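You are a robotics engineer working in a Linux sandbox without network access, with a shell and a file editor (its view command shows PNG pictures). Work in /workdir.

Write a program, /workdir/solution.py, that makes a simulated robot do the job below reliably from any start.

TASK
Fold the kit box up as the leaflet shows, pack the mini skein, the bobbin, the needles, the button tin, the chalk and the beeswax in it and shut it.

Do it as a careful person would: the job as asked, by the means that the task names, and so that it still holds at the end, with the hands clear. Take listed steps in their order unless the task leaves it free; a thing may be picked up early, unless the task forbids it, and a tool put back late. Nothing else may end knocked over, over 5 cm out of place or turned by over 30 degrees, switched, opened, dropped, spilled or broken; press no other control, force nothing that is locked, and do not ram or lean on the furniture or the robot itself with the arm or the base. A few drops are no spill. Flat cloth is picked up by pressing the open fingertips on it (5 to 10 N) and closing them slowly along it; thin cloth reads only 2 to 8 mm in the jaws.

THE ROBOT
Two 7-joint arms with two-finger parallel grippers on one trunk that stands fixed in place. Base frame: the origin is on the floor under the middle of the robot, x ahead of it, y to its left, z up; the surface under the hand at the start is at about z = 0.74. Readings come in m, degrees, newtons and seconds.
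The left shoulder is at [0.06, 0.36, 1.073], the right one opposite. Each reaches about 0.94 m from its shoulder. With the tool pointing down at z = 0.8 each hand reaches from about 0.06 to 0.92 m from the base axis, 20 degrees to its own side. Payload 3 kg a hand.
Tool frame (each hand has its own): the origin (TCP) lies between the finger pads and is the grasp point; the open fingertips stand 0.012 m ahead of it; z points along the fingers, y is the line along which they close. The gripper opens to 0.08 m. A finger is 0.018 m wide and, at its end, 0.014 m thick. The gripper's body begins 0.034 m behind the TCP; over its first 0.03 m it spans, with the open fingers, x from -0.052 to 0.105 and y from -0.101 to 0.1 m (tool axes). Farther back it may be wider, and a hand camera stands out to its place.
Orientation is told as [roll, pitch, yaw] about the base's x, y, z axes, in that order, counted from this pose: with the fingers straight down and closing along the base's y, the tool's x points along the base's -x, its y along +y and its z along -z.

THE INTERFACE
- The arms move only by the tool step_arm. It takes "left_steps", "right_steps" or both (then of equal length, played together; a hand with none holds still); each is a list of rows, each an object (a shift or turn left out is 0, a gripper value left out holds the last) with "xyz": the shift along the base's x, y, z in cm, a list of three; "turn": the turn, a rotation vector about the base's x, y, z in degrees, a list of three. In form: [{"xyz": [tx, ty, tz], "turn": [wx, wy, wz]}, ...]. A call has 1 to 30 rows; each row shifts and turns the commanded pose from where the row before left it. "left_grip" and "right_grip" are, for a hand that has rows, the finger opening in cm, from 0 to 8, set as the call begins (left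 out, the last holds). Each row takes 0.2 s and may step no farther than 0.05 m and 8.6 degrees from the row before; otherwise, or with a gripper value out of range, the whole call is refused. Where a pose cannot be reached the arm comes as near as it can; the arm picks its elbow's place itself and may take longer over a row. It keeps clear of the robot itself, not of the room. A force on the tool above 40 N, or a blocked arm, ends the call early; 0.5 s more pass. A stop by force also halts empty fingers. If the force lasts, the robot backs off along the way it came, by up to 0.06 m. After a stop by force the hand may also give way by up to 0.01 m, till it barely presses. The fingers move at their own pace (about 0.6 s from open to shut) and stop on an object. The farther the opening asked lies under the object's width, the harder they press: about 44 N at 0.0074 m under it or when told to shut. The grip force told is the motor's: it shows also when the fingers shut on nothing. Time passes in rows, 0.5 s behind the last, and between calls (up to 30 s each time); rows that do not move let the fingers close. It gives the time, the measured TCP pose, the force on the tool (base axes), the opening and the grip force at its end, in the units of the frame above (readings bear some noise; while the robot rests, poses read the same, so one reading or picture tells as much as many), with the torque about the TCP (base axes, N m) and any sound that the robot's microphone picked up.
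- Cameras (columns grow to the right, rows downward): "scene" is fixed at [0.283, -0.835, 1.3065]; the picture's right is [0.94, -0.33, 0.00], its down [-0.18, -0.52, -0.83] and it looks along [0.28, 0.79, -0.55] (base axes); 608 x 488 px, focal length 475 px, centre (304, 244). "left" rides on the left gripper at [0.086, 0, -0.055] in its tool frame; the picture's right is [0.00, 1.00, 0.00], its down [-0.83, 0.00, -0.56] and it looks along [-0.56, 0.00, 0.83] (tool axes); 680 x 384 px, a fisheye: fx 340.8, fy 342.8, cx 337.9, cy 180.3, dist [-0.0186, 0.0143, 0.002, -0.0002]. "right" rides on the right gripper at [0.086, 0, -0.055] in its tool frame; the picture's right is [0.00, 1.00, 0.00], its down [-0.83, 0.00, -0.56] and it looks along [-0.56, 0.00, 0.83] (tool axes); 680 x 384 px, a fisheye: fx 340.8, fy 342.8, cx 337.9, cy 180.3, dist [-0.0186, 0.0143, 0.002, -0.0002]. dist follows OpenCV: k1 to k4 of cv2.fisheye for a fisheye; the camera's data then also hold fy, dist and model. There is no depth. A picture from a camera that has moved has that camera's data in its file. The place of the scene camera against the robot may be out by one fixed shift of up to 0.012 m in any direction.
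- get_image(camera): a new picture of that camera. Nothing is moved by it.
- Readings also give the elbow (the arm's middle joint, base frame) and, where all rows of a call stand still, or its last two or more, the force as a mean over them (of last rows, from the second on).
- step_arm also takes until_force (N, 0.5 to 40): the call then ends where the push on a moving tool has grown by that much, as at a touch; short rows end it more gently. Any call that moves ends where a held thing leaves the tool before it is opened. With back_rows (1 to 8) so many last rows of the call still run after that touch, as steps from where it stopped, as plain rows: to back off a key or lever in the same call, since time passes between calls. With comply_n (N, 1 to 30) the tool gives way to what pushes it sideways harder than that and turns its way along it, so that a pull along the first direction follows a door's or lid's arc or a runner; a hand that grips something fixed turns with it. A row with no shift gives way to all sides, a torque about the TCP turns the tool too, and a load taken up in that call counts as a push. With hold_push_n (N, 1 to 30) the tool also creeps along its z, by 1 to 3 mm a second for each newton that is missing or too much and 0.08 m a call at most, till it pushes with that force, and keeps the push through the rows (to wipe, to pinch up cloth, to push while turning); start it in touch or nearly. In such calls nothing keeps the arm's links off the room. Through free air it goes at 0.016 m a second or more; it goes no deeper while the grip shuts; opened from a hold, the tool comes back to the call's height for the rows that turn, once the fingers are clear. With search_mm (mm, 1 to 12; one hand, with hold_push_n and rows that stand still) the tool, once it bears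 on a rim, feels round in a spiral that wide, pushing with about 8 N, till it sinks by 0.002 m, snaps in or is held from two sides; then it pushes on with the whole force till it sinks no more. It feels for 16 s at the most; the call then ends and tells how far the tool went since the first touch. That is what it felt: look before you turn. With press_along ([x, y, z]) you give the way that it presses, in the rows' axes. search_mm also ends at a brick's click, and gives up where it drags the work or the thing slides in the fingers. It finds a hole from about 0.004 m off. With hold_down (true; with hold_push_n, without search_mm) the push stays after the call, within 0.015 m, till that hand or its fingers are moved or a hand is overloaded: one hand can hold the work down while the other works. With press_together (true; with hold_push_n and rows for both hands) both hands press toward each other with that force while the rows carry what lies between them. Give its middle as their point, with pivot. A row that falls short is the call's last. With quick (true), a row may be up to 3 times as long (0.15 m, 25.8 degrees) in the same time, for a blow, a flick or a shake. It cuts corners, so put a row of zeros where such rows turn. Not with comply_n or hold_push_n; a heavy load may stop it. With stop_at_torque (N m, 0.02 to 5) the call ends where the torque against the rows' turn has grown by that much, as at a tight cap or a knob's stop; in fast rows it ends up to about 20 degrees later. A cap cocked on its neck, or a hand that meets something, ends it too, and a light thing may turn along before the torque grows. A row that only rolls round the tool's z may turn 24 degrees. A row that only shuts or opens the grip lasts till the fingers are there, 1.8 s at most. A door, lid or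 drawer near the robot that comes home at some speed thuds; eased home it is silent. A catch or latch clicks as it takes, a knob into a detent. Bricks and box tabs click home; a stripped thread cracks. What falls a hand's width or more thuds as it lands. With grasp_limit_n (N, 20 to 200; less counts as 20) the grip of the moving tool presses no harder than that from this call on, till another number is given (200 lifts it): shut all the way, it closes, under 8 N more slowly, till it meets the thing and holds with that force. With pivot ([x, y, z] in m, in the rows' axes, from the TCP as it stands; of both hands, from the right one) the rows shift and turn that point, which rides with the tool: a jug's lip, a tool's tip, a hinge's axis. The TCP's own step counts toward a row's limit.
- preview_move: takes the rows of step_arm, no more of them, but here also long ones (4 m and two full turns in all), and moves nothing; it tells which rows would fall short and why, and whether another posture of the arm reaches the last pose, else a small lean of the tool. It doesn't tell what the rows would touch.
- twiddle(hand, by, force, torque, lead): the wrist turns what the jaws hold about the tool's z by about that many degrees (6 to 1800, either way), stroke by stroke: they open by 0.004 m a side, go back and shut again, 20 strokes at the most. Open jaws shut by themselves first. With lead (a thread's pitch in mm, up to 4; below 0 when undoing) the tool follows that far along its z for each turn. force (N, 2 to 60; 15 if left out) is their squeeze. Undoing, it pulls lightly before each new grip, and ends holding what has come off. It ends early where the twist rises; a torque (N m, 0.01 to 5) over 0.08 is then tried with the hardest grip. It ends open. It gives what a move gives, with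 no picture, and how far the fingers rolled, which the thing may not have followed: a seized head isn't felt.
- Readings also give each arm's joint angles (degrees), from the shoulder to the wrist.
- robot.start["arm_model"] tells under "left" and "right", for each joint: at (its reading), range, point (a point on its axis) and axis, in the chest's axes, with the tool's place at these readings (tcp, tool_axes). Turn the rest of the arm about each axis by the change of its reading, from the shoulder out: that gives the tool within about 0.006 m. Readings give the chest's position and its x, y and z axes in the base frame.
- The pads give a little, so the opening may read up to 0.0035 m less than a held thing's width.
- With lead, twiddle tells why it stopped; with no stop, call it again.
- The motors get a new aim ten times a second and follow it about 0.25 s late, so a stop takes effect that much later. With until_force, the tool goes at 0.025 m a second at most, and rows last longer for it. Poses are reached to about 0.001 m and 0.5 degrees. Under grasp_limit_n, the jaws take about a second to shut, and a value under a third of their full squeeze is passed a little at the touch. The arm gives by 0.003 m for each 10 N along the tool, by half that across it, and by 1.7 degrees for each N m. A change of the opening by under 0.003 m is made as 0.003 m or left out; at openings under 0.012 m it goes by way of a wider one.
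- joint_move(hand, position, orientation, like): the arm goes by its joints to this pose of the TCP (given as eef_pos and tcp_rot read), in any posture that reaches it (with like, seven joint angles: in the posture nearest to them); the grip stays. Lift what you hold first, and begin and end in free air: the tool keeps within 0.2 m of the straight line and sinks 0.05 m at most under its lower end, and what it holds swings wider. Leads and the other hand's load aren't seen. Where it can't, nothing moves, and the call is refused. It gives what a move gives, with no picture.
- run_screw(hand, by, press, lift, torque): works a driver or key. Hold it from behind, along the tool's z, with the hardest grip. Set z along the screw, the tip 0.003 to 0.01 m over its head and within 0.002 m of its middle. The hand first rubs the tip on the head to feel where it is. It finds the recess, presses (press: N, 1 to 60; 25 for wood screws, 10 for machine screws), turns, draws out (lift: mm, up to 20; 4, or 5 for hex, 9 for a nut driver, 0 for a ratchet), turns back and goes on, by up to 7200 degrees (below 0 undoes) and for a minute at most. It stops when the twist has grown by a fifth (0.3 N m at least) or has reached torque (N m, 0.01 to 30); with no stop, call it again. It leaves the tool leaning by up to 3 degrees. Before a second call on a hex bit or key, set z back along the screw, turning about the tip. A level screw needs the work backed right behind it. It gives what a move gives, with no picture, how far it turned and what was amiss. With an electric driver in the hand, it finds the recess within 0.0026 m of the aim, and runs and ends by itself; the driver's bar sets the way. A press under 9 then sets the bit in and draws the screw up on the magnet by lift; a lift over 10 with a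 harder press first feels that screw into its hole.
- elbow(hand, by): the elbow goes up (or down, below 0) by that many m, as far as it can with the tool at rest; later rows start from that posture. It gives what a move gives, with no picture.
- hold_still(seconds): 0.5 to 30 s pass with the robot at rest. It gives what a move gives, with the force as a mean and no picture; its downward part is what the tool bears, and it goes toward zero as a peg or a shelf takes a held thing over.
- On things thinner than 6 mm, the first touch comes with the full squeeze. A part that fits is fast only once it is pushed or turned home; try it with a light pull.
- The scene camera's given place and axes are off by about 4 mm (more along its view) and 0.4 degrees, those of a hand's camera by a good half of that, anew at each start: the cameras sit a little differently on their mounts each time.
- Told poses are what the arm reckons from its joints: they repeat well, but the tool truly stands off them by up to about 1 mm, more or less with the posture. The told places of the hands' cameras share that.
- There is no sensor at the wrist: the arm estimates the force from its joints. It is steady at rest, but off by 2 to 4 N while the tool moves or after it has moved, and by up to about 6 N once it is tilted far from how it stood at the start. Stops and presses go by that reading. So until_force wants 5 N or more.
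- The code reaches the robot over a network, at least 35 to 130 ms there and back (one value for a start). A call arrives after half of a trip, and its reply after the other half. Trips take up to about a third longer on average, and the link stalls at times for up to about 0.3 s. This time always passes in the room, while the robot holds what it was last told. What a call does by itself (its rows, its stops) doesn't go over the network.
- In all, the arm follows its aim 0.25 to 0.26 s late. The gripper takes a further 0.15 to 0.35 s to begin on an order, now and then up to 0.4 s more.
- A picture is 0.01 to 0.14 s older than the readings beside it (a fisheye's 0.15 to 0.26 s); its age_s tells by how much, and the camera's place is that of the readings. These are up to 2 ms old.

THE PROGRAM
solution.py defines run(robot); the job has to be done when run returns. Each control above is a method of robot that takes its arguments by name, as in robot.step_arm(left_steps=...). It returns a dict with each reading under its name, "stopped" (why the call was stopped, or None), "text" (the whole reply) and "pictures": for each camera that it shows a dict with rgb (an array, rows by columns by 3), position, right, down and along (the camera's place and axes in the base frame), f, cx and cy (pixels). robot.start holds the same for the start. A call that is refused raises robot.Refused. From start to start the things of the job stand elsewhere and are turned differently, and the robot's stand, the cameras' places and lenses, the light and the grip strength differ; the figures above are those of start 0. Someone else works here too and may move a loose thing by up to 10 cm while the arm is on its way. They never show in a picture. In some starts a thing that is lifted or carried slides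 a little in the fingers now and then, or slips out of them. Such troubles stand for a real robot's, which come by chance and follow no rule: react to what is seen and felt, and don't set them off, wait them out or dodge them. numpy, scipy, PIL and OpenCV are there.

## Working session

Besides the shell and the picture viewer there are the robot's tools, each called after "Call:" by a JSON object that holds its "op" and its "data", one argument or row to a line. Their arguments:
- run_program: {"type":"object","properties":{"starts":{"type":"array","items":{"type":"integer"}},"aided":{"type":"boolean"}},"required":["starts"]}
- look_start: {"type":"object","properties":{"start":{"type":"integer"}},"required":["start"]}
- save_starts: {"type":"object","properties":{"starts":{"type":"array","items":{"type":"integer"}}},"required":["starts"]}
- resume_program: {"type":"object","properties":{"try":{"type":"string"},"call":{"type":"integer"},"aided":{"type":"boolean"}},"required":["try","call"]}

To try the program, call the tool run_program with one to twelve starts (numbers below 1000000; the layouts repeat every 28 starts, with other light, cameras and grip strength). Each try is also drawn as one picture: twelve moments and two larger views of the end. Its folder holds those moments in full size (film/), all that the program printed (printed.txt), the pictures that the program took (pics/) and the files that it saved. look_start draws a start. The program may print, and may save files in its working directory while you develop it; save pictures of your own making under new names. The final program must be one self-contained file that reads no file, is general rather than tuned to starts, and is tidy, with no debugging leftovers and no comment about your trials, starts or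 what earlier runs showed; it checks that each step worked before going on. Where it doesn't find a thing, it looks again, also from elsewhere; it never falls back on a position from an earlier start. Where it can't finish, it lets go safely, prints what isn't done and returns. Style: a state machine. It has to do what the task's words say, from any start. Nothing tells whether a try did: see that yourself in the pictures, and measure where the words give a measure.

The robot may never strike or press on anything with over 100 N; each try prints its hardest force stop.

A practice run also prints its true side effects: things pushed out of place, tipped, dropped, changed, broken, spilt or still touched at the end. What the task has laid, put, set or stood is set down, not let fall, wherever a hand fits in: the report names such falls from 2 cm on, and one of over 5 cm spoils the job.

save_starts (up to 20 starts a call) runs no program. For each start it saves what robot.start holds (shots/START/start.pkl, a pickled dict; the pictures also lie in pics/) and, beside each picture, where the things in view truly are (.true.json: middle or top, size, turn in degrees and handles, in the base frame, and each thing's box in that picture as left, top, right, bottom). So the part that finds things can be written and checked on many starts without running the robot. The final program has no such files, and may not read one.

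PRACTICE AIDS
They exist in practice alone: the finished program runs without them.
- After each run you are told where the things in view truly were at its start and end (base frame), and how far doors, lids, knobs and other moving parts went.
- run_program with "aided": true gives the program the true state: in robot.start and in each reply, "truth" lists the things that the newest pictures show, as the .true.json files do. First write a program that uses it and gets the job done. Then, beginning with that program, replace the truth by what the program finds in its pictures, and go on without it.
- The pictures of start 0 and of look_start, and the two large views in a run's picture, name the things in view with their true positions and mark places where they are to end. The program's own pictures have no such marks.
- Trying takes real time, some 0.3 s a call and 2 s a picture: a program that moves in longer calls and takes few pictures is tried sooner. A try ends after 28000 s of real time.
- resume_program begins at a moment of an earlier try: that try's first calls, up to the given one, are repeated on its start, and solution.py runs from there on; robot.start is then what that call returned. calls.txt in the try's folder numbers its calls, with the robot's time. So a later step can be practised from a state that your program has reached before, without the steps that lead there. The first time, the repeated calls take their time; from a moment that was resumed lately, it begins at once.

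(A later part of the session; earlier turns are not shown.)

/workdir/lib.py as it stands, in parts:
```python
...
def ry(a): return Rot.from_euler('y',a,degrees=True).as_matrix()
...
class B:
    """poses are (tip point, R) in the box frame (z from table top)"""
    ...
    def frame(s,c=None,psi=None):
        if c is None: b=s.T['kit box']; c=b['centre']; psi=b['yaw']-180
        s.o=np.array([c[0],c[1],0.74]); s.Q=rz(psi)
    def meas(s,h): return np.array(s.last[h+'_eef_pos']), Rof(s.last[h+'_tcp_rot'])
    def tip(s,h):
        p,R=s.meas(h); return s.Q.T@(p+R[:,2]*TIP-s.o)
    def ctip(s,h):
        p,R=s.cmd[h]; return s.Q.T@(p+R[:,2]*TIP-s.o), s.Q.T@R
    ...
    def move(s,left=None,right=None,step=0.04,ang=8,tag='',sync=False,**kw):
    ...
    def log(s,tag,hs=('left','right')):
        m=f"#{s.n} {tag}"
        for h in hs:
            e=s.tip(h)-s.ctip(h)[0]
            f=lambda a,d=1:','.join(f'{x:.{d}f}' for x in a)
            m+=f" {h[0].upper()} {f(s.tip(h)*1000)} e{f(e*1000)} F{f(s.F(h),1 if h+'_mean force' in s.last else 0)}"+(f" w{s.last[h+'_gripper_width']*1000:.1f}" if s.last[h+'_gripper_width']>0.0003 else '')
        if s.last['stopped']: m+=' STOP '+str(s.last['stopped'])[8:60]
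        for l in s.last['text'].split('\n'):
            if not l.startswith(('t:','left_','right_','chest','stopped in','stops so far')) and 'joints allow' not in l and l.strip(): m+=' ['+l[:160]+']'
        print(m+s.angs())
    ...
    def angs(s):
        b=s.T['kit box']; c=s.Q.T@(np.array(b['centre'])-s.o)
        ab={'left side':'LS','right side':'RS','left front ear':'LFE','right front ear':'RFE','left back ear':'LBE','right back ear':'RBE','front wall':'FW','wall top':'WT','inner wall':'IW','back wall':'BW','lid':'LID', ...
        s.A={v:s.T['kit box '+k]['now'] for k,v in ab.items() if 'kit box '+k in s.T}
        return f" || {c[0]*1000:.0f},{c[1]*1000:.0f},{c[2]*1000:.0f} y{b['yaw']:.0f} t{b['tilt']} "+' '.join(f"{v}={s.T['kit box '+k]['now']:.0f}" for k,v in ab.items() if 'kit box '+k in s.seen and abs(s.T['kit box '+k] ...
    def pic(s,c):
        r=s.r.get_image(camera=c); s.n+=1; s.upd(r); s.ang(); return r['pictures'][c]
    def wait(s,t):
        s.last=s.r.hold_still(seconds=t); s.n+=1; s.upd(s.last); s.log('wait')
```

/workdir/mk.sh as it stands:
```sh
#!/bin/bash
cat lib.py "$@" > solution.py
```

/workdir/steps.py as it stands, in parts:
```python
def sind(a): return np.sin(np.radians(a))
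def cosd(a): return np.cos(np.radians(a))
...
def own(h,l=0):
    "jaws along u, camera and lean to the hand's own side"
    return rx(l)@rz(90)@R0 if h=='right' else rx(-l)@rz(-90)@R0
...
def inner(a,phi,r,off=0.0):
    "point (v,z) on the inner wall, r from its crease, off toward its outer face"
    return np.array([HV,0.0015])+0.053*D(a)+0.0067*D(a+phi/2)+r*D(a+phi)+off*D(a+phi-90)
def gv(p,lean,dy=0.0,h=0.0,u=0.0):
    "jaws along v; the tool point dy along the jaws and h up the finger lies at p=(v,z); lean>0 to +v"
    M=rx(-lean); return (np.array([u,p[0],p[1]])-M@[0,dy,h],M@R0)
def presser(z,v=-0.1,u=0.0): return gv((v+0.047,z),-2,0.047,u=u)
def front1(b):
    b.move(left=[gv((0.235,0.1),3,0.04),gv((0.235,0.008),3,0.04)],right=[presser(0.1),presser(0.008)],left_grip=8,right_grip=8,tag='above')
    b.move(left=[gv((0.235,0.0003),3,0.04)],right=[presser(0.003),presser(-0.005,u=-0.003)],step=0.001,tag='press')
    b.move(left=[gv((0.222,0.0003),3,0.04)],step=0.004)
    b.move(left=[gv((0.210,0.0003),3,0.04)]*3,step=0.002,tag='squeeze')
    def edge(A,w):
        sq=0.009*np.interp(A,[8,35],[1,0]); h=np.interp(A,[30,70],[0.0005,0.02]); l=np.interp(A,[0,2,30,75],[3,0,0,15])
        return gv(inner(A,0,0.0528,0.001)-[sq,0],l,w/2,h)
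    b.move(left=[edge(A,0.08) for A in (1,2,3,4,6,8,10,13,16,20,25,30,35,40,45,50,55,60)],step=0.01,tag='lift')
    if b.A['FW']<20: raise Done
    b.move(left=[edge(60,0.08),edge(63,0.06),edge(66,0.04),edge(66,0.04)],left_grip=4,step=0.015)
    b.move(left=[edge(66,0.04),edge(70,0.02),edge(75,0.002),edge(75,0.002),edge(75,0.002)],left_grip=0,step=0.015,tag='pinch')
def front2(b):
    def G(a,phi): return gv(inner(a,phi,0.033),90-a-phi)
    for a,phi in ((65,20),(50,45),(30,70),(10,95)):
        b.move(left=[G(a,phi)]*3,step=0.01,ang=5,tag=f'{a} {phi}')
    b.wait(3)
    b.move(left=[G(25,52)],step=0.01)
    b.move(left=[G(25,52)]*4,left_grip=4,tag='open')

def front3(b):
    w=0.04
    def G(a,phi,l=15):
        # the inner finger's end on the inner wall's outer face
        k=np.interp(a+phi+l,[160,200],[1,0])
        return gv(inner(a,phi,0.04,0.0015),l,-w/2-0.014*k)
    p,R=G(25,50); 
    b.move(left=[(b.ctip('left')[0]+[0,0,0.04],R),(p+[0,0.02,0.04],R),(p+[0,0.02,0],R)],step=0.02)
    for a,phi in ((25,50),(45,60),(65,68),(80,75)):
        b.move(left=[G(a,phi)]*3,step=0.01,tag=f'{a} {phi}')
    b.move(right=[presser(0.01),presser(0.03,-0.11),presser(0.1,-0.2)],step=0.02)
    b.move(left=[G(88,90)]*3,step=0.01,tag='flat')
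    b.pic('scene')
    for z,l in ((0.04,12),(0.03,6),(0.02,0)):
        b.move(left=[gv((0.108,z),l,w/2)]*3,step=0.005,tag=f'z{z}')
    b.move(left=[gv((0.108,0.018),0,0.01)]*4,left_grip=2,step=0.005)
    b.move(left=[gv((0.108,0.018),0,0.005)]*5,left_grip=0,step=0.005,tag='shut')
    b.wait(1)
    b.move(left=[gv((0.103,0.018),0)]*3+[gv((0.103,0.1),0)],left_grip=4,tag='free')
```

Call:
{"op": "resume_program", "data": {
  "try": "021_start5",
  "call": 38,
  "aided": true
}}

```text
start 5: the program ran to its end; ended at 145 s after 5 calls; force stops 0; side effects: kit is still touched; kit back is still touched; picture: runs/025_start5/film.png
truly, at the start (base frame, m): kit box middle [0.52, -0.049, 0.741], turned -178.0 degrees; mini skein middle [0.419, 0.186, 0.75], turned 85.0 degrees; kit box inside top [0.52, -0.051, 0.743], turned -178.0 degrees; bobbin middle [0.54, 0.451, 0.75], turned 163.0 degrees; needles middle [0.577, 0.351, 0.748], turned 84.0 degrees; button tin middle [0.641, 0.221, 0.749], turned 156.0 degrees; chalk middle [0.461, 0.264, 0.748], turned 158.0 degrees; beeswax middle [0.628, 0.452, 0.748], turned 153.0 degrees; kit box front wall middle [0.516, 0.084, 0.741], turned to -0.0 degrees (shut 90.0, open 0.0); kit box wall top middle [0.516, 0.114, 0.741], turned to -0.0 degrees (shut 90.0, open 0.0); kit box inner wall middle [0.515, 0.143, 0.741], turned to 0.0 degrees (shut 90.0, open 0.0); kit box left front ear middle [0.644, 0.087, 0.741], turned to -0.0 degrees (shut 90.0, open 0.0); kit box left side middle [0.648, -0.046, 0.741], turned to 0.0 degrees (shut 90.0, open 0.0); kit box right front ear middle [0.389, 0.08, 0.741], turned to -0.0 degrees (shut 90.0, open 0.0); kit box right side middle [0.392, -0.053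, 0.741], turned to 0.0 degrees (shut 90.0, open 0.0); kit box back wall middle [0.524, -0.182, 0.741], turned to -0.0 degrees (shut 90.0, open 0.0)
truly, at the end (base frame, m): kit box middle [0.524, -0.052, 0.742], turned -178.0 degrees; mini skein middle [0.419, 0.186, 0.75], turned 85.0 degrees; kit box inside top [0.524, -0.054, 0.743], turned -178.0 degrees; bobbin middle [0.54, 0.451, 0.75], turned 163.0 degrees; needles middle [0.577, 0.351, 0.748], turned 84.0 degrees; button tin middle [0.641, 0.221, 0.749], turned 156.0 degrees; chalk middle [0.461, 0.264, 0.748], turned 158.0 degrees; beeswax middle [0.628, 0.452, 0.748], turned 153.0 degrees; kit box back wall middle [0.529, -0.186, 0.741], turned to 0.0 degrees (shut 90.0, open 0.0); kit box front wall middle [0.52, 0.081, 0.742], turned to -0.2 degrees (shut 90.0, open 0.0); kit box right front ear middle [0.444, 0.048, 0.773], turned to 91.3 degrees (shut 90.0, open 0.0); kit box wall top middle [0.519, 0.111, 0.742], turned to 0.1 degrees (shut 90.0, open 0.0); kit box left front ear middle [0.598, 0.053, 0.773], turned to 89.8 degrees (shut 90.0, open 0.0); kit box left back ear middle [0.635, -0.181, 0.768], turned to -0.4 degrees (shut 90.0, open 0.0); kit box right back ear middle [0.422, -0.188, 0.767], turned to -1.1 degrees (shut 90.0, open 0.0); kit box inner wall middle [0.518, 0.14, 0.742], turned to 0.2 degrees (shut 90.0, open 0.0)
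truly, parts that move: kit box front wall turns from 90 (shut) to 0 (open) degrees: -0 at the start, -0.2 to -0 on the way, -0.2 at the end; kit box wall top turns from 90 (shut) to 0 (open) degrees: -0 at the start, -0 to 0.1 on the way, 0.1 at the end; kit box inner wall turns from 90 (shut) to 0 (open) degrees: 0 at the start, 0 to 0.2 on the way, 0.2 at the end; kit box left front ear turns from 90 (shut) to 0 (open) degrees: -0 at the start, -0 to 89.9 on the way, 89.8 at the end; kit box left side turns from 90 (shut) to 0 (open) degrees: 0 at the start, 0 to 0 on the way, 0 at the end; kit box right front ear turns from 90 (shut) to 0 (open) degrees: -0 at the start, -0 to 91.3 on the way, 91.3 at the end; kit box right side turns from 90 (shut) to 0 (open) degrees: 0 at the start, 0 to 79.9 on the way, 79.9 at the end; kit box back wall turns from 90 (shut) to 0 (open) degrees: -0 at the start, -0 to -0 on the way, 0 at the end
#1 above L -1.8,194.1,10.5 e-1.8,-1.0,0.4 F-2,-1,3 w79.8 R -0.9,-99.5,6.6 e-0.9,0.4,0.2 F1,-1,1 w79.5 || 0,0,2 y-178 t0 LFE=90 RFE=91 RBE=-1
#2 press L -1.3,194.6,2.5 e-1.3,-0.5,0.1 F-1,-2,3 w79.8 R -0.3,-99.6,3.2 e2.7,0.3,9.8 F-3,-2,23 w79.8 || 0,0,1 y-178 t0 LFE=90 RFE=91 RBE=-1
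#3  L -1.6,181.1,2.6 e-1.6,-1.0,0.2 F-1,-2,1 w79.8 || 0,0,1 y-178 t0 LFE=90 RFE=91 RBE=-1
#4 squeeze L -0.5,175.8,2.1 e-0.5,5.8,-0.3 F-0.6,11.8,3.3 w80.1 || -0,-1,1 y-178 t0 LFE=90 RFE=91 RBE=-1
#5 lift L -0.9,121.9,90.5 e-0.9,0.3,0.0 F-2,-1,1 w79.8 || -0,-2,2 y-178 t0 LFE=90 RFE=91 RBE=-1
DONE early
```

```bash
cd /workdir && cat > e.py <<'E'
def main(robot):
    b=B(robot); b.frame([0.524,-0.050],2); b.log=lambda *a:None
    def trial(step,sq,l0,z0,lz=0.004,side=0,lend=0):
        b.angs(); c=b.Q.T@(np.array(b.T['kit box']['centre'])-b.o); e=0.2175+c[1]
        def g(v,z,l):
            p,R=gv((v,z+0.009*sind(side)),l,0.04); return p,ry(side)@R
        b.move(left=[g(e+0.008,0.02,l0),g(e+0.008,0.004,l0)],step=0.02)
        b.move(left=[g(e+0.006,z0,l0),g(e-sq,z0,l0),g(e-sq,z0,l0)],step=0.002)
        F=b.F('left'); z=b.tip('left')[2]
        W=[g(e-sq-dz*dz/0.225,z0+dz,np.interp(dz,[0,lz],[l0,lend])) for dz in np.arange(step,0.0181,step)]
        b.move(left=W); b.angs()
        print(step,sq,l0,z0,lz,side,lend,'F',F.round(0),'z',round(z*1000,1),'->',b.A['FW'],b.A['WT'],b.A['IW'],b.F('left').round(0))
        b.move(left=[g(e+0.008,0.02,l0)],step=0.01)
    for a in [(0.002,0.008,3,0.0003),(0.001,0.008,3,0.0003),(0.0005,0.008,3,0.0003),(0.001,0.008,3,-0.001),(0.002,0.008,3,-0.001),(0.002,0.008,3,-0.001,0.004,8),(0.001,0.008,2,-0.001,0.003,0,-2),(0.002,0.008,2,-0.001,0.003,0,-2),(0.001,0.005,2,-0.001,0.003,0,-2),(0.001,0.008,3,-0.001,1)]:
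        trial(*a)
E
./mk.sh steps.py e.py
```

```text
(no output)
```

Call:
{"op": "resume_program", "data": {
  "try": "023_start5",
  "call": 41,
  "aided": true
}}

```text
start 5: the program ran to its end; ended at 228 s after 41 calls; force stops 0; side effects: kit is still touched; kit back is still touched; picture: runs/026_start5/film.png
truly, at the start (base frame, m): kit box middle [0.52, -0.049, 0.741], turned -178.0 degrees; mini skein middle [0.419, 0.186, 0.75], turned 85.0 degrees; kit box inside top [0.52, -0.051, 0.743], turned -178.0 degrees; bobbin middle [0.54, 0.451, 0.75], turned 163.0 degrees; needles middle [0.577, 0.351, 0.748], turned 84.0 degrees; button tin middle [0.641, 0.221, 0.749], turned 156.0 degrees; chalk middle [0.461, 0.264, 0.748], turned 158.0 degrees; beeswax middle [0.628, 0.452, 0.748], turned 153.0 degrees; kit box front wall middle [0.516, 0.084, 0.741], turned to -0.0 degrees (shut 90.0, open 0.0); kit box wall top middle [0.516, 0.114, 0.741], turned to -0.0 degrees (shut 90.0, open 0.0); kit box inner wall middle [0.515, 0.143, 0.741], turned to 0.0 degrees (shut 90.0, open 0.0); kit box left front ear middle [0.644, 0.087, 0.741], turned to -0.0 degrees (shut 90.0, open 0.0); kit box left side middle [0.648, -0.046, 0.741], turned to 0.0 degrees (shut 90.0, open 0.0); kit box right front ear middle [0.389, 0.08, 0.741], turned to -0.0 degrees (shut 90.0, open 0.0); kit box right side middle [0.392, -0.053, 0.741], turned to 0.0 degrees (shut 90.0, open 0.0); kit box back wall middle [0.524, -0.182, 0.741], turned to -0.0 degrees (shut 90.0, open 0.0)
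truly, at the end (base frame, m): kit box middle [0.524, -0.055, 0.741], turned -178.0 degrees; mini skein middle [0.419, 0.186, 0.75], turned 85.0 degrees; kit box inside top [0.524, -0.057, 0.743], turned -178.0 degrees; bobbin middle [0.54, 0.451, 0.75], turned 163.0 degrees; needles middle [0.577, 0.351, 0.748], turned 84.0 degrees; button tin middle [0.641, 0.221, 0.749], turned 156.0 degrees; chalk middle [0.461, 0.264, 0.748], turned 158.0 degrees; beeswax middle [0.628, 0.452, 0.748], turned 153.0 degrees; kit box inner wall middle [0.516, 0.138, 0.742], turned to 0.7 degrees (shut 90.0, open 0.0); kit box back wall middle [0.529, -0.188, 0.741], turned to -0.0 degrees (shut 90.0, open 0.0); kit box wall top middle [0.518, 0.108, 0.742], turned to 0.6 degrees (shut 90.0, open 0.0); kit box front wall middle [0.519, 0.078, 0.742], turned to 0.1 degrees (shut 90.0, open 0.0); kit box left back ear middle [0.635, -0.183, 0.768], turned to -0.3 degrees (shut 90.0, open 0.0); kit box left front ear middle [0.597, 0.051, 0.773], turned to 89.8 degrees (shut 90.0, open 0.0); kit box right back ear middle [0.422, -0.191, 0.767], turned to -1.0 degrees (shut 90.0, open 0.0); kit box right front ear middle [0.442, 0.045, 0.773], turned to 91.2 degrees (shut 90.0, open 0.0)
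truly, parts that move: kit box front wall turns from 90 (shut) to 0 (open) degrees: -0 at the start, -0 to 3.9 on the way, 0.1 at the end; kit box wall top turns from 90 (shut) to 0 (open) degrees: -0 at the start, -0 to 7.7 on the way, 0.6 at the end; kit box inner wall turns from 90 (shut) to 0 (open) degrees: 0 at the start, 0 to 7.5 on the way, 0.7 at the end; kit box left front ear turns from 90 (shut) to 0 (open) degrees: -0 at the start, -0 to 89.9 on the way, 89.8 at the end; kit box left side turns from 90 (shut) to 0 (open) degrees: 0 at the start, 0 to 0 on the way, 0 at the end; kit box right front ear turns from 90 (shut) to 0 (open) degrees: -0 at the start, -0 to 91.3 on the way, 91.2 at the end; kit box right side turns from 90 (shut) to 0 (open) degrees: 0 at the start, 0 to 79.9 on the way, 79.9 at the end; kit box back wall turns from 90 (shut) to 0 (open) degrees: -0 at the start, -0 to -0 on the way, -0 at the end
0.002 0.008 3 0.0003 0.004 0 0 F [-2. 12.  5.] z 2.3 -> 3.5 5.7 5.3 [-2. 10.  1.]
0.001 0.008 3 0.0003 0.004 0 0 F [-2. 14.  4.] z 2.3 -> 3.9 6.1 5.7 [-0. 12.  2.]
0.0005 0.008 3 0.0003 0.004 0 0 F [-2. 16.  2.] z 2.0 -> 2.2 7.5 7.2 [-1. 14.  4.]
0.001 0.008 3 -0.001 0.004 0 0 F [-2. 17.  7.] z 1.8 -> 2.5 6.6 6.3 [-1. 13.  2.]
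0.002 0.008 3 -0.001 0.004 0 0 F [-3. 17.  8.] z 1.8 -> 2.7 6.3 6.0 [-1. 12.  3.]
0.002 0.008 3 -0.001 0.004 8 0 F [-2. 18.  7.] z 2.9 -> 1.2 7.7 7.5 [ 0. 15.  4.]
0.001 0.008 2 -0.001 0.003 0 -2 F [-4. 16.  8.] z 1.4 -> 2.0 6.8 6.5 [-2. 14.  3.]
0.002 0.008 2 -0.001 0.003 0 -2 F [-3. 17.  9.] z 1.3 -> 2.0 6.8 6.5 [-2. 15.  3.]
0.001 0.005 2 -0.001 0.003 0 -2 F [-3. 13.  9.] z 1.5 -> 3.7 5.2 4.7 [-1. 11.  2.]
0.001 0.008 3 -0.001 1 0 0 F [-1. 17.  8.] z 1.8 -> 2.9 6.0 5.7 [ 1. 14.  2.]
```

```bash
cd /workdir && python3 - <<'E'
s=open('steps.py').read()
old=s[s.index("    b.move(left=[edge(A,0.08) for A in (1,2,3"):s.index("    if b.A['FW']<20")]
new='''    b.move(left=[edge(A,0.08) for A in np.arange(0.5,10,0.75)],tag='lift')
    b.move(left=[edge(A,0.08) for A in np.arange(10,20,1)],tag='lift')
    b.move(left=[edge(A,0.08) for A in np.arange(20,30,1)],tag='lift')
    b.move(left=[edge(A,0.08) for A in np.arange(30,45,2)],tag='lift')
    b.move(left=[edge(A,0.08) for A in np.arange(45,61,3)],tag='lift')
'''
s=s.replace(old,new).replace("np.interp(A,[8,35],[1,0])","np.interp(A,[25,55],[1,0])")
open('steps.py','w').write(s)
E
cat > e.py <<'E'
def main(robot):
    b=B(robot); b.frame([0.524,-0.050],2)
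    front1(b); b.pic('scene'); front2(b); b.pic('scene'); front3(b); b.pic('scene')
E
./mk.sh steps.py e.py
```

```text
(no output)
```

Call:
{"op": "resume_program", "data": {
  "try": "021_start5",
  "call": 38,
  "aided": true
}}

```text
start 5: the program ran to its end; ended at 153 s after 9 calls; force stops 0; side effects: kit is still touched; kit back is still touched; picture: runs/027_start5/film.png
truly, at the start (base frame, m): kit box middle [0.52, -0.049, 0.741], turned -178.0 degrees; mini skein middle [0.419, 0.186, 0.75], turned 85.0 degrees; kit box inside top [0.52, -0.051, 0.743], turned -178.0 degrees; bobbin middle [0.54, 0.451, 0.75], turned 163.0 degrees; needles middle [0.577, 0.351, 0.748], turned 84.0 degrees; button tin middle [0.641, 0.221, 0.749], turned 156.0 degrees; chalk middle [0.461, 0.264, 0.748], turned 158.0 degrees; beeswax middle [0.628, 0.452, 0.748], turned 153.0 degrees; kit box front wall middle [0.516, 0.084, 0.741], turned to -0.0 degrees (shut 90.0, open 0.0); kit box wall top middle [0.516, 0.114, 0.741], turned to -0.0 degrees (shut 90.0, open 0.0); kit box inner wall middle [0.515, 0.143, 0.741], turned to 0.0 degrees (shut 90.0, open 0.0); kit box left front ear middle [0.644, 0.087, 0.741], turned to -0.0 degrees (shut 90.0, open 0.0); kit box left side middle [0.648, -0.046, 0.741], turned to 0.0 degrees (shut 90.0, open 0.0); kit box right front ear middle [0.389, 0.08, 0.741], turned to -0.0 degrees (shut 90.0, open 0.0); kit box right side middle [0.392, -0.053, 0.741], turned to 0.0 degrees (shut 90.0, open 0.0); kit box back wall middle [0.524, -0.182, 0.741], turned to -0.0 degrees (shut 90.0, open 0.0)
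truly, at the end (base frame, m): kit box middle [0.524, -0.052, 0.741], turned -178.0 degrees; mini skein middle [0.419, 0.186, 0.75], turned 85.0 degrees; kit box inside top [0.524, -0.054, 0.743], turned -178.0 degrees; bobbin middle [0.54, 0.451, 0.75], turned 163.0 degrees; needles middle [0.577, 0.351, 0.748], turned 84.0 degrees; button tin middle [0.641, 0.221, 0.749], turned 156.0 degrees; chalk middle [0.461, 0.264, 0.748], turned 158.0 degrees; beeswax middle [0.628, 0.452, 0.748], turned 153.0 degrees; kit box back wall middle [0.529, -0.186, 0.741], turned to -0.0 degrees (shut 90.0, open 0.0); kit box front wall middle [0.52, 0.081, 0.742], turned to 0.3 degrees (shut 90.0, open 0.0); kit box right front ear middle [0.444, 0.048, 0.773], turned to 91.3 degrees (shut 90.0, open 0.0); kit box wall top middle [0.519, 0.111, 0.742], turned to 0.0 degrees (shut 90.0, open 0.0); kit box left front ear middle [0.598, 0.053, 0.773], turned to 89.8 degrees (shut 90.0, open 0.0); kit box left back ear middle [0.635, -0.182, 0.768], turned to -0.4 degrees (shut 90.0, open 0.0); kit box right back ear middle [0.422, -0.188, 0.767], turned to -1.1 degrees (shut 90.0, open 0.0); kit box inner wall middle [0.518, 0.14, 0.742], turned to 0.2 degrees (shut 90.0, open 0.0)
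truly, parts that move: kit box front wall turns from 90 (shut) to 0 (open) degrees: -0 at the start, -0 to 9.2 on the way, 0.3 at the end; kit box wall top turns from 90 (shut) to 0 (open) degrees: -0 at the start, -0 to 10.9 on the way, 0 at the end; kit box inner wall turns from 90 (shut) to 0 (open) degrees: 0 at the start, 0 to 10.2 on the way, 0.2 at the end; kit box left front ear turns from 90 (shut) to 0 (open) degrees: -0 at the start, -0 to 89.9 on the way, 89.8 at the end; kit box left side turns from 90 (shut) to 0 (open) degrees: 0 at the start, 0 to 0 on the way, 0 at the end; kit box right front ear turns from 90 (shut) to 0 (open) degrees: -0 at the start, -0 to 91.3 on the way, 91.3 at the end; kit box right side turns from 90 (shut) to 0 (open) degrees: 0 at the start, 0 to 79.9 on the way, 79.9 at the end; kit box back wall turns from 90 (shut) to 0 (open) degrees: -0 at the start, -0 to -0 on the way, -0 at the end
#1 above L -1.8,194.1,10.5 e-1.8,-1.0,0.4 F-2,-1,3 w79.8 R -0.9,-99.5,6.6 e-0.9,0.4,0.2 F1,-1,1 w79.5 || 0,0,2 y-178 t0 LFE=90 RFE=91 RBE=-1
#2 press L -1.3,194.6,2.5 e-1.3,-0.5,0.1 F-1,-2,3 w79.8 R -0.3,-99.6,3.2 e2.7,0.3,9.8 F-3,-2,23 w79.8 || 0,0,1 y-178 t0 LFE=90 RFE=91 RBE=-1
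#3  L -1.6,181.1,2.6 e-1.6,-1.0,0.2 F-1,-2,1 w79.8 || 0,0,1 y-178 t0 LFE=90 RFE=91 RBE=-1
#4 squeeze L -0.5,175.8,2.1 e-0.5,5.8,-0.3 F-0.6,11.8,3.3 w80.1 || -0,-1,1 y-178 t0 LFE=90 RFE=91 RBE=-1
#5 lift L -1.0,172.8,18.2 e-1.0,4.2,-0.4 F-1,7,1 w80.1 || -0,-3,1 y-178 t0 LFE=90 RFE=91 RBE=-1 FW=4 WT=5 IW=5
#6 lift L -1.2,166.6,36.9 e-1.2,2.4,0.2 F1,6,1 w80.1 || -0,-3,1 y-178 t0 LFE=90 RFE=91 RBE=-1 FW=9 WT=11 IW=10
#7 lift L -1.6,157.4,54.9 e-1.6,-0.2,0.2 F-0,-1,1 w79.8 || -0,-3,1 y-178 t0 LFE=90 RFE=91 RBE=-1
#8 lift L -1.8,144.3,74.6 e-1.8,-0.0,-0.2 F1,-2,1 w79.8 || -0,-2,1 y-178 t0 LFE=90 RFE=91 RBE=-1
#9 lift L -1.2,121.7,90.9 e-1.2,0.1,0.4 F-1,-1,2 w79.8 || -0,-2,1 y-178 t0 LFE=90 RFE=91 RBE=-1
DONE early
```

```bash
cd /workdir
python3 - <<'E'
s=open('steps.py').read()
a=s.index("def front1(b):"); c=s.index("def front3(b):")
s=s[:a]+'''def front1(b):
    b.move(left=[gv((0.235,0.1),3,0.04),gv((0.235,0.008),3,0.04)],right=[presser(0.1),presser(0.008)],left_grip=8,right_grip=8,tag='above')
    b.move(left=[gv((0.235,-0.0005),3,0.04)],right=[presser(0.003),presser(-0.006,u=-0.003)],step=0.001,tag='press')
    b.move(left=[gv((0.222,-0.0005),3,0.04)],step=0.004)
    U=0.2175-0.012
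    b.move(left=[gv((U,-0.0005),3,0.04)]*3,step=0.002,tag='squeeze')
    W=[]
    for A in (1.5,3,5,7,9,12,15,18,21,24,27,30,33,36,40,45,50,55,55):
        z=0.055*sind(A)-0.0005; v=U-0.055*(1-cosd(A))-0.0015*sind(A)+0.003*max(0,A-20)/35
        lean=np.degrees(np.arcsin((z-0.0035)/0.09))
        W.append(gv((v,z-0.002*A/55),-min(lean,5),0.04))
    b.move(left=W[:10],tag='lift'); b.move(left=W[10:],tag='lift')
    b.move(left=[gv((0.208,0.036),0,0.04),gv((0.225,0.02),0,0.04),gv((0.225,0.002),0,0.04)],step=0.01,tag='release')
    if b.A['WT']+b.A['IW']<8: raise Done
def front2(b):
    W=[]
    for a,phi in ((0,15),(2,25),(4,35),(6,45),(8,55),(8,65),(8,75),(8,85)):
        e=inner(a,phi,0.051,0.0015); W.append(gv((e[0]-0.004,max(0.002,e[1]-0.016)),0,0.04))
    b.move(left=W[:4],step=0.006,tag='45'); b.move(left=W[4:]+W[-1:]*3,step=0.01,tag='85')
    b.move(left=[gv((0.2,0.04),0,0.04),gv((0.215,0.04),0,0.04),gv((0.215,0.09),0,0.04)],step=0.02,tag='release')
'''+s[c:]
s=s.replace("p,R=G(25,50); ","p,R=G(3,45)").replace("b.move(left=[(b.ctip('left')[0]+[0,0,0.04],R),(p+[0,0.02,0.04],R),(p+[0,0.02,0],R)],step=0.02)","b.move(left=[(p+[0,0.03,0.06],R),(p+[0,0.03,0],R)],step=0.02,left_grip=4)")
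s=s.replace("((25,50),(45,60),(65,68),(80,75))","((3,45),(8,72),(25,78),(45,78),(65,78),(78,78))")
open('steps.py','w').write(s)
E
./mk.sh steps.py e.py
```

```text
(no output)
```

Call:
{"op": "resume_program", "data": {
  "try": "021_start5",
  "call": 38,
  "aided": true
}}

```text
start 5: the program ran to its end; ended at 185 s after 30 calls; force stops 0; side effects: none; picture: runs/028_start5/film.png
truly, at the start (base frame, m): kit box middle [0.52, -0.049, 0.741], turned -178.0 degrees; mini skein middle [0.419, 0.186, 0.75], turned 85.0 degrees; kit box inside top [0.52, -0.051, 0.743], turned -178.0 degrees; bobbin middle [0.54, 0.451, 0.75], turned 163.0 degrees; needles middle [0.577, 0.351, 0.748], turned 84.0 degrees; button tin middle [0.641, 0.221, 0.749], turned 156.0 degrees; chalk middle [0.461, 0.264, 0.748], turned 158.0 degrees; beeswax middle [0.628, 0.452, 0.748], turned 153.0 degrees; kit box front wall middle [0.516, 0.084, 0.741], turned to -0.0 degrees (shut 90.0, open 0.0); kit box wall top middle [0.516, 0.114, 0.741], turned to -0.0 degrees (shut 90.0, open 0.0); kit box inner wall middle [0.515, 0.143, 0.741], turned to 0.0 degrees (shut 90.0, open 0.0); kit box left front ear middle [0.644, 0.087, 0.741], turned to -0.0 degrees (shut 90.0, open 0.0); kit box left side middle [0.648, -0.046, 0.741], turned to 0.0 degrees (shut 90.0, open 0.0); kit box right front ear middle [0.389, 0.08, 0.741], turned to -0.0 degrees (shut 90.0, open 0.0); kit box right side middle [0.392, -0.053, 0.741], turned to 0.0 degrees (shut 90.0, open 0.0); kit box back wall middle [0.524, -0.182, 0.741], turned to -0.0 degrees (shut 90.0, open 0.0)
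truly, at the end (base frame, m): kit box middle [0.524, -0.053, 0.742], turned -178.0 degrees; mini skein middle [0.419, 0.186, 0.75], turned 85.0 degrees; kit box inside top [0.524, -0.055, 0.743], turned -178.0 degrees; bobbin middle [0.54, 0.451, 0.75], turned 163.0 degrees; needles middle [0.577, 0.351, 0.748], turned 84.0 degrees; button tin middle [0.641, 0.221, 0.749], turned 156.0 degrees; chalk middle [0.461, 0.264, 0.748], turned 158.0 degrees; beeswax middle [0.628, 0.452, 0.748], turned 153.0 degrees; kit box right front ear middle [0.443, 0.047, 0.773], turned to 91.3 degrees (shut 90.0, open 0.0); kit box left front ear middle [0.598, 0.053, 0.773], turned to 89.8 degrees (shut 90.0, open 0.0); kit box front wall middle [0.519, 0.08, 0.742], turned to 0.4 degrees (shut 90.0, open 0.0); kit box wall top middle [0.518, 0.11, 0.742], turned to 1.1 degrees (shut 90.0, open 0.0); kit box inner wall middle [0.517, 0.135, 0.757], turned to 34.7 degrees (shut 90.0, open 0.0); kit box lid middle [0.532, -0.314, 0.741], turned to 0.0 degrees (shut 90.0, open 0.0); kit box back wall middle [0.528, -0.186, 0.742], turned to -0.0 degrees (shut 90.0, open 0.0); kit box left back ear middle [0.634, -0.182, 0.768], turned to -0.4 degrees (shut 90.0, open 0.0)
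truly, parts that move: kit box front wall turns from 90 (shut) to 0 (open) degrees: -0 at the start, -0.1 to 8.9 on the way, 0.4 at the end; kit box wall top turns from 90 (shut) to 0 (open) degrees: -0 at the start, -0 to 13.5 on the way, 1.1 at the end; kit box inner wall turns from 90 (shut) to 0 (open) degrees: 0 at the start, 0 to 71.5 on the way, 34.7 at the end; kit box left front ear turns from 90 (shut) to 0 (open) degrees: -0 at the start, -0 to 89.9 on the way, 89.8 at the end; kit box left side turns from 90 (shut) to 0 (open) degrees: 0 at the start, 0 to 79.8 on the way, 79.8 at the end; kit box right front ear turns from 90 (shut) to 0 (open) degrees: -0 at the start, -0 to 91.4 on the way, 91.3 at the end; kit box right side turns from 90 (shut) to 0 (open) degrees: 0 at the start, 0 to 79.9 on the way, 79.8 at the end; kit box back wall turns from 90 (shut) to 0 (open) degrees: -0 at the start, -0 to -0 on the way, -0 at the end
1 RBE=-1 WT=12 IW=48
#7 release L -2.1,185.3,2.7 e-2.1,0.3,0.7 F-2,-1,4 w79.8 || -0,-4,1 y-178 t0 LFE=90 RFE=91 RBE=-1 IW=20
     || -0,-4,1 y-178 t0 LFE=90 RFE=91 RBE=-1 IW=20
#9 45 L -0.9,155.1,33.6 e-0.9,0.7,0.7 F-2,3,2 w80.1 || -0,-4,1 y-178 t0 LFE=90 RFE=91 RBE=-1 FW=5 WT=8 IW=38
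#10 85 L -1.3,119.6,50.2 e-1.3,1.5,1.1 F-1.3,3.7,3.3 w80.1 || -0,-4,1 y-178 t0 LFE=90 RFE=91 RBE=-1 FW=9 WT=14 IW=72
#11 release L -1.8,175.3,90.3 e-1.8,0.3,0.3 F0,-2,1 w79.8 || -0,-4,1 y-178 t0 LFE=90 RFE=91 RBE=-1 WT=1 IW=35
     || -0,-4,1 y-178 t0 LFE=90 RFE=91 RBE=-1 WT=1 IW=35
#13  L -1.1,257.0,27.5 e-1.1,0.8,0.4 F-1,-0,2 w39.8 || -0,-4,1 y-178 t0 LS=80 RS=80 RBE=-1 WT=1 IW=35
#14 3 45 L -0.9,226.7,27.5 e-0.9,0.5,0.4 F-1.7,-1.6,0.9 w39.8 || -0,-4,1 y-178 t0 LS=80 RS=80 RBE=-1 WT=1 IW=35
#15 8 72 L -0.9,205.7,44.6 e-0.9,0.7,0.7 F-0.4,-2.2,2.0 w39.8 || -0,-4,1 y-178 t0 LFE=90 RFE=91 RBE=-1 WT=1 IW=35
#16 25 78 L -1.7,183.5,60.7 e-1.7,0.8,0.3 F-1.1,-0.4,1.7 w39.8 || -0,-4,1 y-178 t0 LFE=90 RFE=91 RBE=-1 WT=1 IW=35
#17 45 78 L -1.3,157.5,72.0 e-1.3,0.5,0.8 F-1.1,-1.6,2.7 w39.8 || -0,-4,1 y-178 t0 LFE=90 RFE=91 RBE=-1 WT=1 IW=35
#18 65 78 L -1.3,130.1,72.4 e-1.3,1.0,-0.1 F-1.9,-2.0,1.7 w39.8 || -0,-4,1 y-178 t0 LFE=90 RFE=91 RBE=-1 WT=1 IW=35
#19 78 78 L -1.2,108.4,69.7 e-1.2,0.7,0.5 F-0.4,-1.1,1.9 w39.8 || -0,-4,1 y-178 t0 LFE=90 RFE=91 RBE=-1 WT=1 IW=35
#20  R -1.1,-199.7,97.7 e-1.1,0.2,-0.7 F0,-2,-0 w79.5 || -0,-3,2 y-178 t0 LFE=90 RFE=91 RBE=-1 WT=1 IW=35
#21 flat L -1.0,86.5,56.3 e-1.0,0.9,-0.2 F-0.4,-2.1,2.2 w39.8 || -0,-3,2 y-178 t0 RS=80 LFE=90 RFE=91 WT=1 IW=35
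     || -0,-3,2 y-178 t0 RS=80 LFE=90 RFE=91 WT=1 IW=35
#23 z0.04 L -1.3,89.4,44.7 e-1.3,1.0,0.5 F0.3,-1.8,2.0 w39.8 || -0,-3,2 y-178 t0 RS=80 LFE=90 RFE=91 WT=1 IW=35
#24 z0.03 L -0.5,89.7,32.8 e-0.5,1.6,0.7 F-1.4,-2.9,2.4 w39.8 || -0,-3,2 y-178 t0 RS=80 LFE=90 RFE=91 WT=1 IW=35
#25 z0.02 L -1.0,89.0,20.4 e-1.0,1.0,0.4 F-1.4,-1.8,2.9 w39.8 || -0,-3,2 y-178 t0 RS=80 LFE=90 RFE=91 WT=1 IW=35
#26  L -0.9,98.7,18.3 e-0.9,0.7,0.3 F-1.8,-3.4,2.3 w19.9 || -0,-3,2 y-178 t0 RS=80 LFE=90 RFE=91 WT=1 IW=35
#27 shut L -1.2,103.2,18.0 e-1.2,0.2,0.0 F-1.4,-3.3,1.8 || -0,-3,2 y-178 t0 RS=80 LFE=90 RFE=91 WT=1 IW=35
#28 wait L -1.2,103.2,18.0 e-1.2,0.2,0.0 F-1.3,-3.3,1.7 R -0.7,-199.9,97.7 e-0.7,0.1,-0.7 F0.1,-0.8,0.5 w79.5 || -0,-3,2 y-178 t0 RS=80 LFE=90 RFE=91 WT=1 IW=35
#29 free L -1.3,103.4,100.0 e-1.3,0.4,0.0 F-1,-0,1 w40.0 || -0,-3,2 y-178 t0 LFE=90 RFE=91 WT=1 IW=35
     || -0,-3,2 y-178 t0 LFE=90 RFE=91 WT=1 IW=35
```

```bash
cd /workdir && python3 - <<'E'
s=open('steps.py').read()
s=s.replace("    U=0.2175-0.012\n","    U=0.2175-0.012; b.h0=b.meas('right')[0]\n")
s=s.replace("    if b.A['WT']+b.A['IW']<8: raise Done\n","    if b.A['WT']+b.A['IW']<8: raise Done\n    d=b.meas('right')[0]-b.h0; d[2]=0; b.o=b.o+d; print('shift',d*1000)\n")
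s=s.replace("(8,75),(8,85)):","(8,75),(8,85),(8,95),(8,103)):")
s=s.replace("e=inner(a,phi,0.051,0.0015); W.append(gv((e[0]-0.004,max(0.002,e[1]-0.016)),0,0.04))","e=inner(a,phi,0.051 if a+phi<90 else 0.038,0.0015); W.append(gv((e[0]-0.001,max(0.002,e[1]-0.013*(a+phi<90))),0,0.04))")
s=s.replace("p,R=G(3,45)","p,R=G(0,36)").replace("((3,45),(8,72),","((0,36),(4,55),(8,75),")
open('steps.py','w').write(s)
l=open('lib.py').read()
l=l.replace("e{f(e*1000)} ","")
open('lib.py','w').write(l)
E
./mk.sh steps.py e.py
```

```text
(no output)
```

Call:
{"op": "resume_program", "data": {
  "try": "021_start5",
  "call": 38,
  "aided": true
}}

```text
start 5: the program ran to its end; ended at 180 s after 26 calls; force stops 1, the hardest at 40 N; side effects: kit inner is still touched; picture: runs/029_start5/film.png
truly, at the start (base frame, m): kit box middle [0.52, -0.049, 0.741], turned -178.0 degrees; mini skein middle [0.419, 0.186, 0.75], turned 85.0 degrees; kit box inside top [0.52, -0.051, 0.743], turned -178.0 degrees; bobbin middle [0.54, 0.451, 0.75], turned 163.0 degrees; needles middle [0.577, 0.351, 0.748], turned 84.0 degrees; button tin middle [0.641, 0.221, 0.749], turned 156.0 degrees; chalk middle [0.461, 0.264, 0.748], turned 158.0 degrees; beeswax middle [0.628, 0.452, 0.748], turned 153.0 degrees; kit box front wall middle [0.516, 0.084, 0.741], turned to -0.0 degrees (shut 90.0, open 0.0); kit box wall top middle [0.516, 0.114, 0.741], turned to -0.0 degrees (shut 90.0, open 0.0); kit box inner wall middle [0.515, 0.143, 0.741], turned to 0.0 degrees (shut 90.0, open 0.0); kit box left front ear middle [0.644, 0.087, 0.741], turned to -0.0 degrees (shut 90.0, open 0.0); kit box left side middle [0.648, -0.046, 0.741], turned to 0.0 degrees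 (shut 90.0, open 0.0); kit box right front ear middle [0.389, 0.08, 0.741], turned to -0.0 degrees (shut 90.0, open 0.0); kit box right side middle [0.392, -0.053, 0.741], turned to 0.0 degrees (shut 90.0, open 0.0); kit box back wall middle [0.524, -0.182, 0.741], turned to -0.0 degrees (shut 90.0, open 0.0)
truly, at the end (base frame, m): kit box middle [0.527, -0.059, 0.741], turned -178.0 degrees; mini skein middle [0.419, 0.186, 0.75], turned 85.0 degrees; kit box inside top [0.527, -0.061, 0.743], turned -178.0 degrees; bobbin middle [0.54, 0.451, 0.75], turned 163.0 degrees; needles middle [0.577, 0.351, 0.748], turned 84.0 degrees; button tin middle [0.641, 0.221, 0.749], turned 156.0 degrees; chalk middle [0.461, 0.264, 0.748], turned 158.0 degrees; beeswax middle [0.628, 0.452, 0.748], turned 153.0 degrees; kit box inner wall middle [0.525, 0.022, 0.789], turned to 105.4 degrees (shut 90.0, open 0.0); kit box wall top middle [0.524, 0.046, 0.798], turned to 11.0 degrees (shut 90.0, open 0.0); kit box front wall middle [0.524, 0.047, 0.768], turned to 90.3 degrees (shut 90.0, open 0.0); kit box right front ear middle [0.448, 0.041, 0.772], turned to 90.7 degrees (shut 90.0, open 0.0); kit box left front ear middle [0.6, 0.045, 0.772], turned to 90.7 degrees (shut 90.0, open 0.0); kit box back wall middle [0.53, -0.193, 0.741], turned to 0.0 degrees (shut 90.0, open 0.0); kit box lid middle [0.534, -0.321, 0.742], turned to -0.0 degrees (shut 90.0, open 0.0); kit box right side middle [0.421, -0.062, 0.768], turned to 81.8 degrees (shut 90.0, open 0.0)
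truly, parts that move: kit box front wall turns from 90 (shut) to 0 (open) degrees: -0 at the start, -0.1 to 90.8 on the way, 90.3 at the end; kit box wall top turns from 90 (shut) to 0 (open) degrees: -0 at the start, -0 to 13.5 on the way, 11 at the end; kit box inner wall turns from 90 (shut) to 0 (open) degrees: 0 at the start, 0 to 105.4 on the way, 105.4 at the end; kit box left front ear turns from 90 (shut) to 0 (open) degrees: -0 at the start, -0 to 92.1 on the way, 90.7 at the end; kit box left side turns from 90 (shut) to 0 (open) degrees: 0 at the start, 0 to 81.8 on the way, 81.8 at the end; kit box right front ear turns from 90 (shut) to 0 (open) degrees: -0 at the start, -0 to 92.1 on the way, 90.7 at the end; kit box right side turns from 90 (shut) to 0 (open) degrees: 0 at the start, 0 to 81.8 on the way, 81.8 at the end; kit box back wall turns from 90 (shut) to 0 (open) degrees: -0 at the start, -0 to 1.3 on the way, 0 at the end
w79.5 || 0,0,2 y-178 t0 LFE=90 RFE=91 RBE=-1
#2 press L -1.0,194.6,2.5 F-0,-2,4 w79.8 R -0.3,-99.8,3.2 F-1,-1,25 w79.5 || 0,0,1 y-178 t0 LFE=90 RFE=91 RBE=-1
#3  L -1.7,182.6,2.2 F-3,1,3 w80.1 || 0,0,1 y-178 t0 LFE=90 RFE=91 RBE=-1
#4 squeeze L -0.2,173.1,1.9 F-3.0,17.1,2.3 w80.1 || -0,-4,1 y-178 t0 LFE=90 RFE=91 RBE=-1
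#5 lift L -0.8,168.6,18.3 F1,16,6 w80.1 || -0,-4,1 y-178 t0 LFE=90 RFE=91 RBE=-1 WT=12 IW=12
#6 lift L -0.9,147.1,42.2 F-1,7,8 w80.1 || -0,-5,1 y-178 t0 LFE=90 RFE=91 RBE=-1 WT=12 IW=48
#7 release L -1.4,185.6,2.8 F-2,-0,6 w79.8 || -0,-4,1 y-178 t0 LFE=90 RFE=91 RBE=-1 IW=20
shift [ 0.4 -3.7  0. ]
     || -0,-0,1 y-178 t0 LFE=90 RFE=91 RBE=-1 IW=20
#9 45 L -1.4,158.3,36.6 F-1,2,1 w80.1 || -0,-0,1 y-178 t0 LFE=90 RFE=91 RBE=-1 FW=7 WT=8 IW=37
#10 85 L -1.3,110.4,51.5 F-0.5,2.6,3.1 w80.1 || -0,-0,1 y-178 t0 LFE=90 RFE=91 RBE=-1 FW=12 WT=13 IW=88
#11 release L -1.9,175.4,90.2 F-1,-2,0 w79.8 || -0,-0,1 y-178 t0 LFE=90 RFE=91 RBE=-1 FW=1 WT=1 IW=43
     || -0,-0,1 y-178 t0 LFE=90 RFE=91 RBE=-1 FW=1 WT=1 IW=43
#13  L -0.9,262.4,17.1 F-0,-2,3 w39.8 || -0,-0,1 y-178 t0 LS=80 RS=80 RBE=-1 FW=1 WT=1 IW=43
#14 0 36 L -1.5,232.2,17.3 F-0.8,-1.5,2.6 w39.8 || 1,-0,1 y-178 t0 LS=80 RS=80 RBE=-1 FW=1 WT=1 IW=44
#15 4 55 L -2.0,220.8,33.2 F-1.1,-0.1,0.8 w39.8 || 1,-0,2 y-178 t0 LS=80 RFE=91 RBE=-1 FW=6 WT=3 IW=53
#16 8 75 L -1.7,204.0,44.6 F0.4,0.2,0.9 w39.5 || 1,-0,2 y-178 t0 LFE=90 RFE=91 RBE=-1 FW=10 WT=6 IW=66
#17 25 78 L -1.8,183.6,60.7 F-0.1,2.2,0.2 w39.5 || -0,-0,4 y-178 t1 LFE=90 RFE=91 RBE=-1 FW=23 WT=8 IW=74 BW=1
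#18 45 78 L -1.6,157.6,71.0 F-1.0,1.3,2.7 w39.5 || -0,-0,3 y-178 t1 LFE=90 RFE=91 RBE=-1 FW=44 WT=8 IW=74
#19 65 78 L -1.2,129.6,72.7 F-0.8,0.4,4.6 w39.5 || -0,-0,1 y-178 t0 LFE=90 RFE=91 RBE=-1 FW=66 WT=8 IW=71
#20 78 78 L -1.3,108.4,70.0 F-0.3,-0.6,3.1 w39.8 || -0,-0,1 y-178 t0 LFE=90 RFE=91 RBE=-1 FW=81 WT=7 IW=69
#21  R -0.7,-199.9,98.2 F1,-2,-0 w79.5 || -0,-1,1 y-178 t0 LFE=90 RFE=91 FW=80 WT=7 IW=71
#22 flat L -0.8,86.1,57.8 F0.6,-0.2,5.1 w39.8 || 1,-8,1 y-178 t0 LFE=92 RFE=92 RBE=-1 FW=91 WT=9 IW=79
     || 1,-8,1 y-178 t0 LFE=92 RFE=92 RBE=-1 FW=91 WT=9 IW=79
#24 z0.04 L -0.3,87.5,49.3 F-3.9,-2.6,13.1 w40.3 || 1,-8,1 y-178 t0 RS=80 LFE=91 RFE=91 FW=91 WT=10 IW=96
#25 z0.03 L 0.9,86.6,44.7 F-5.4,0.2,29.0 w40.0 || 1,-8,1 y-178 t0 RS=81 LFE=91 RFE=91 FW=91 WT=14 IW=102
#26 z0.02 L 3.1,82.2,42.5 F0,-3,6 w40.3 STOP in row 4 (left hand): the force on the tool passed i || 2,-5,1 y-178 t0 LS=82 LFE=91 RFE=91 FW=90 WT=11 IW=105
DONE early
```

```bash
cd /workdir
cat > e.py <<'E'
def main(robot):
    b=B(robot); b.frame([0.524,-0.0537],2); b.strict=False
    def pr(): print({k:b.A.get(k) for k in ('LS','RS','LFE','RFE','FW','WT','IW')})
    p,R=b.ctip('left')
    b.wait(10); pr()
    b.move(left=[(p+[0,0,-0.003],R)]*3,step=0.001); pr(); b.wait(15); pr()
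    b.pic('left')
    h=lambda u,z:(np.array([u,-0.08,z]),own('right',10))
    b.move(right=[h(-0.1,0.12),h(-0.106,0.1),h(-0.106,0.03)],right_grip=4)
    b.move(right=[h(-0.1005,0.03)]*5,right_grip=0); pr()
    b.wait(10); pr()
    b.move(left=[(p+[0,0,-0.006],R)]*3,step=0.001); pr(); b.wait(15); pr()
    b.pic('left');b.pic('right');b.pic('scene')
E
./mk.sh steps.py e.py; tail -4 runs/029_start5/calls.txt
```

```text
61 175.2 s get_image
62 176.8 s step_arm
63 178.5 s step_arm
64 179.9 s step_arm
```

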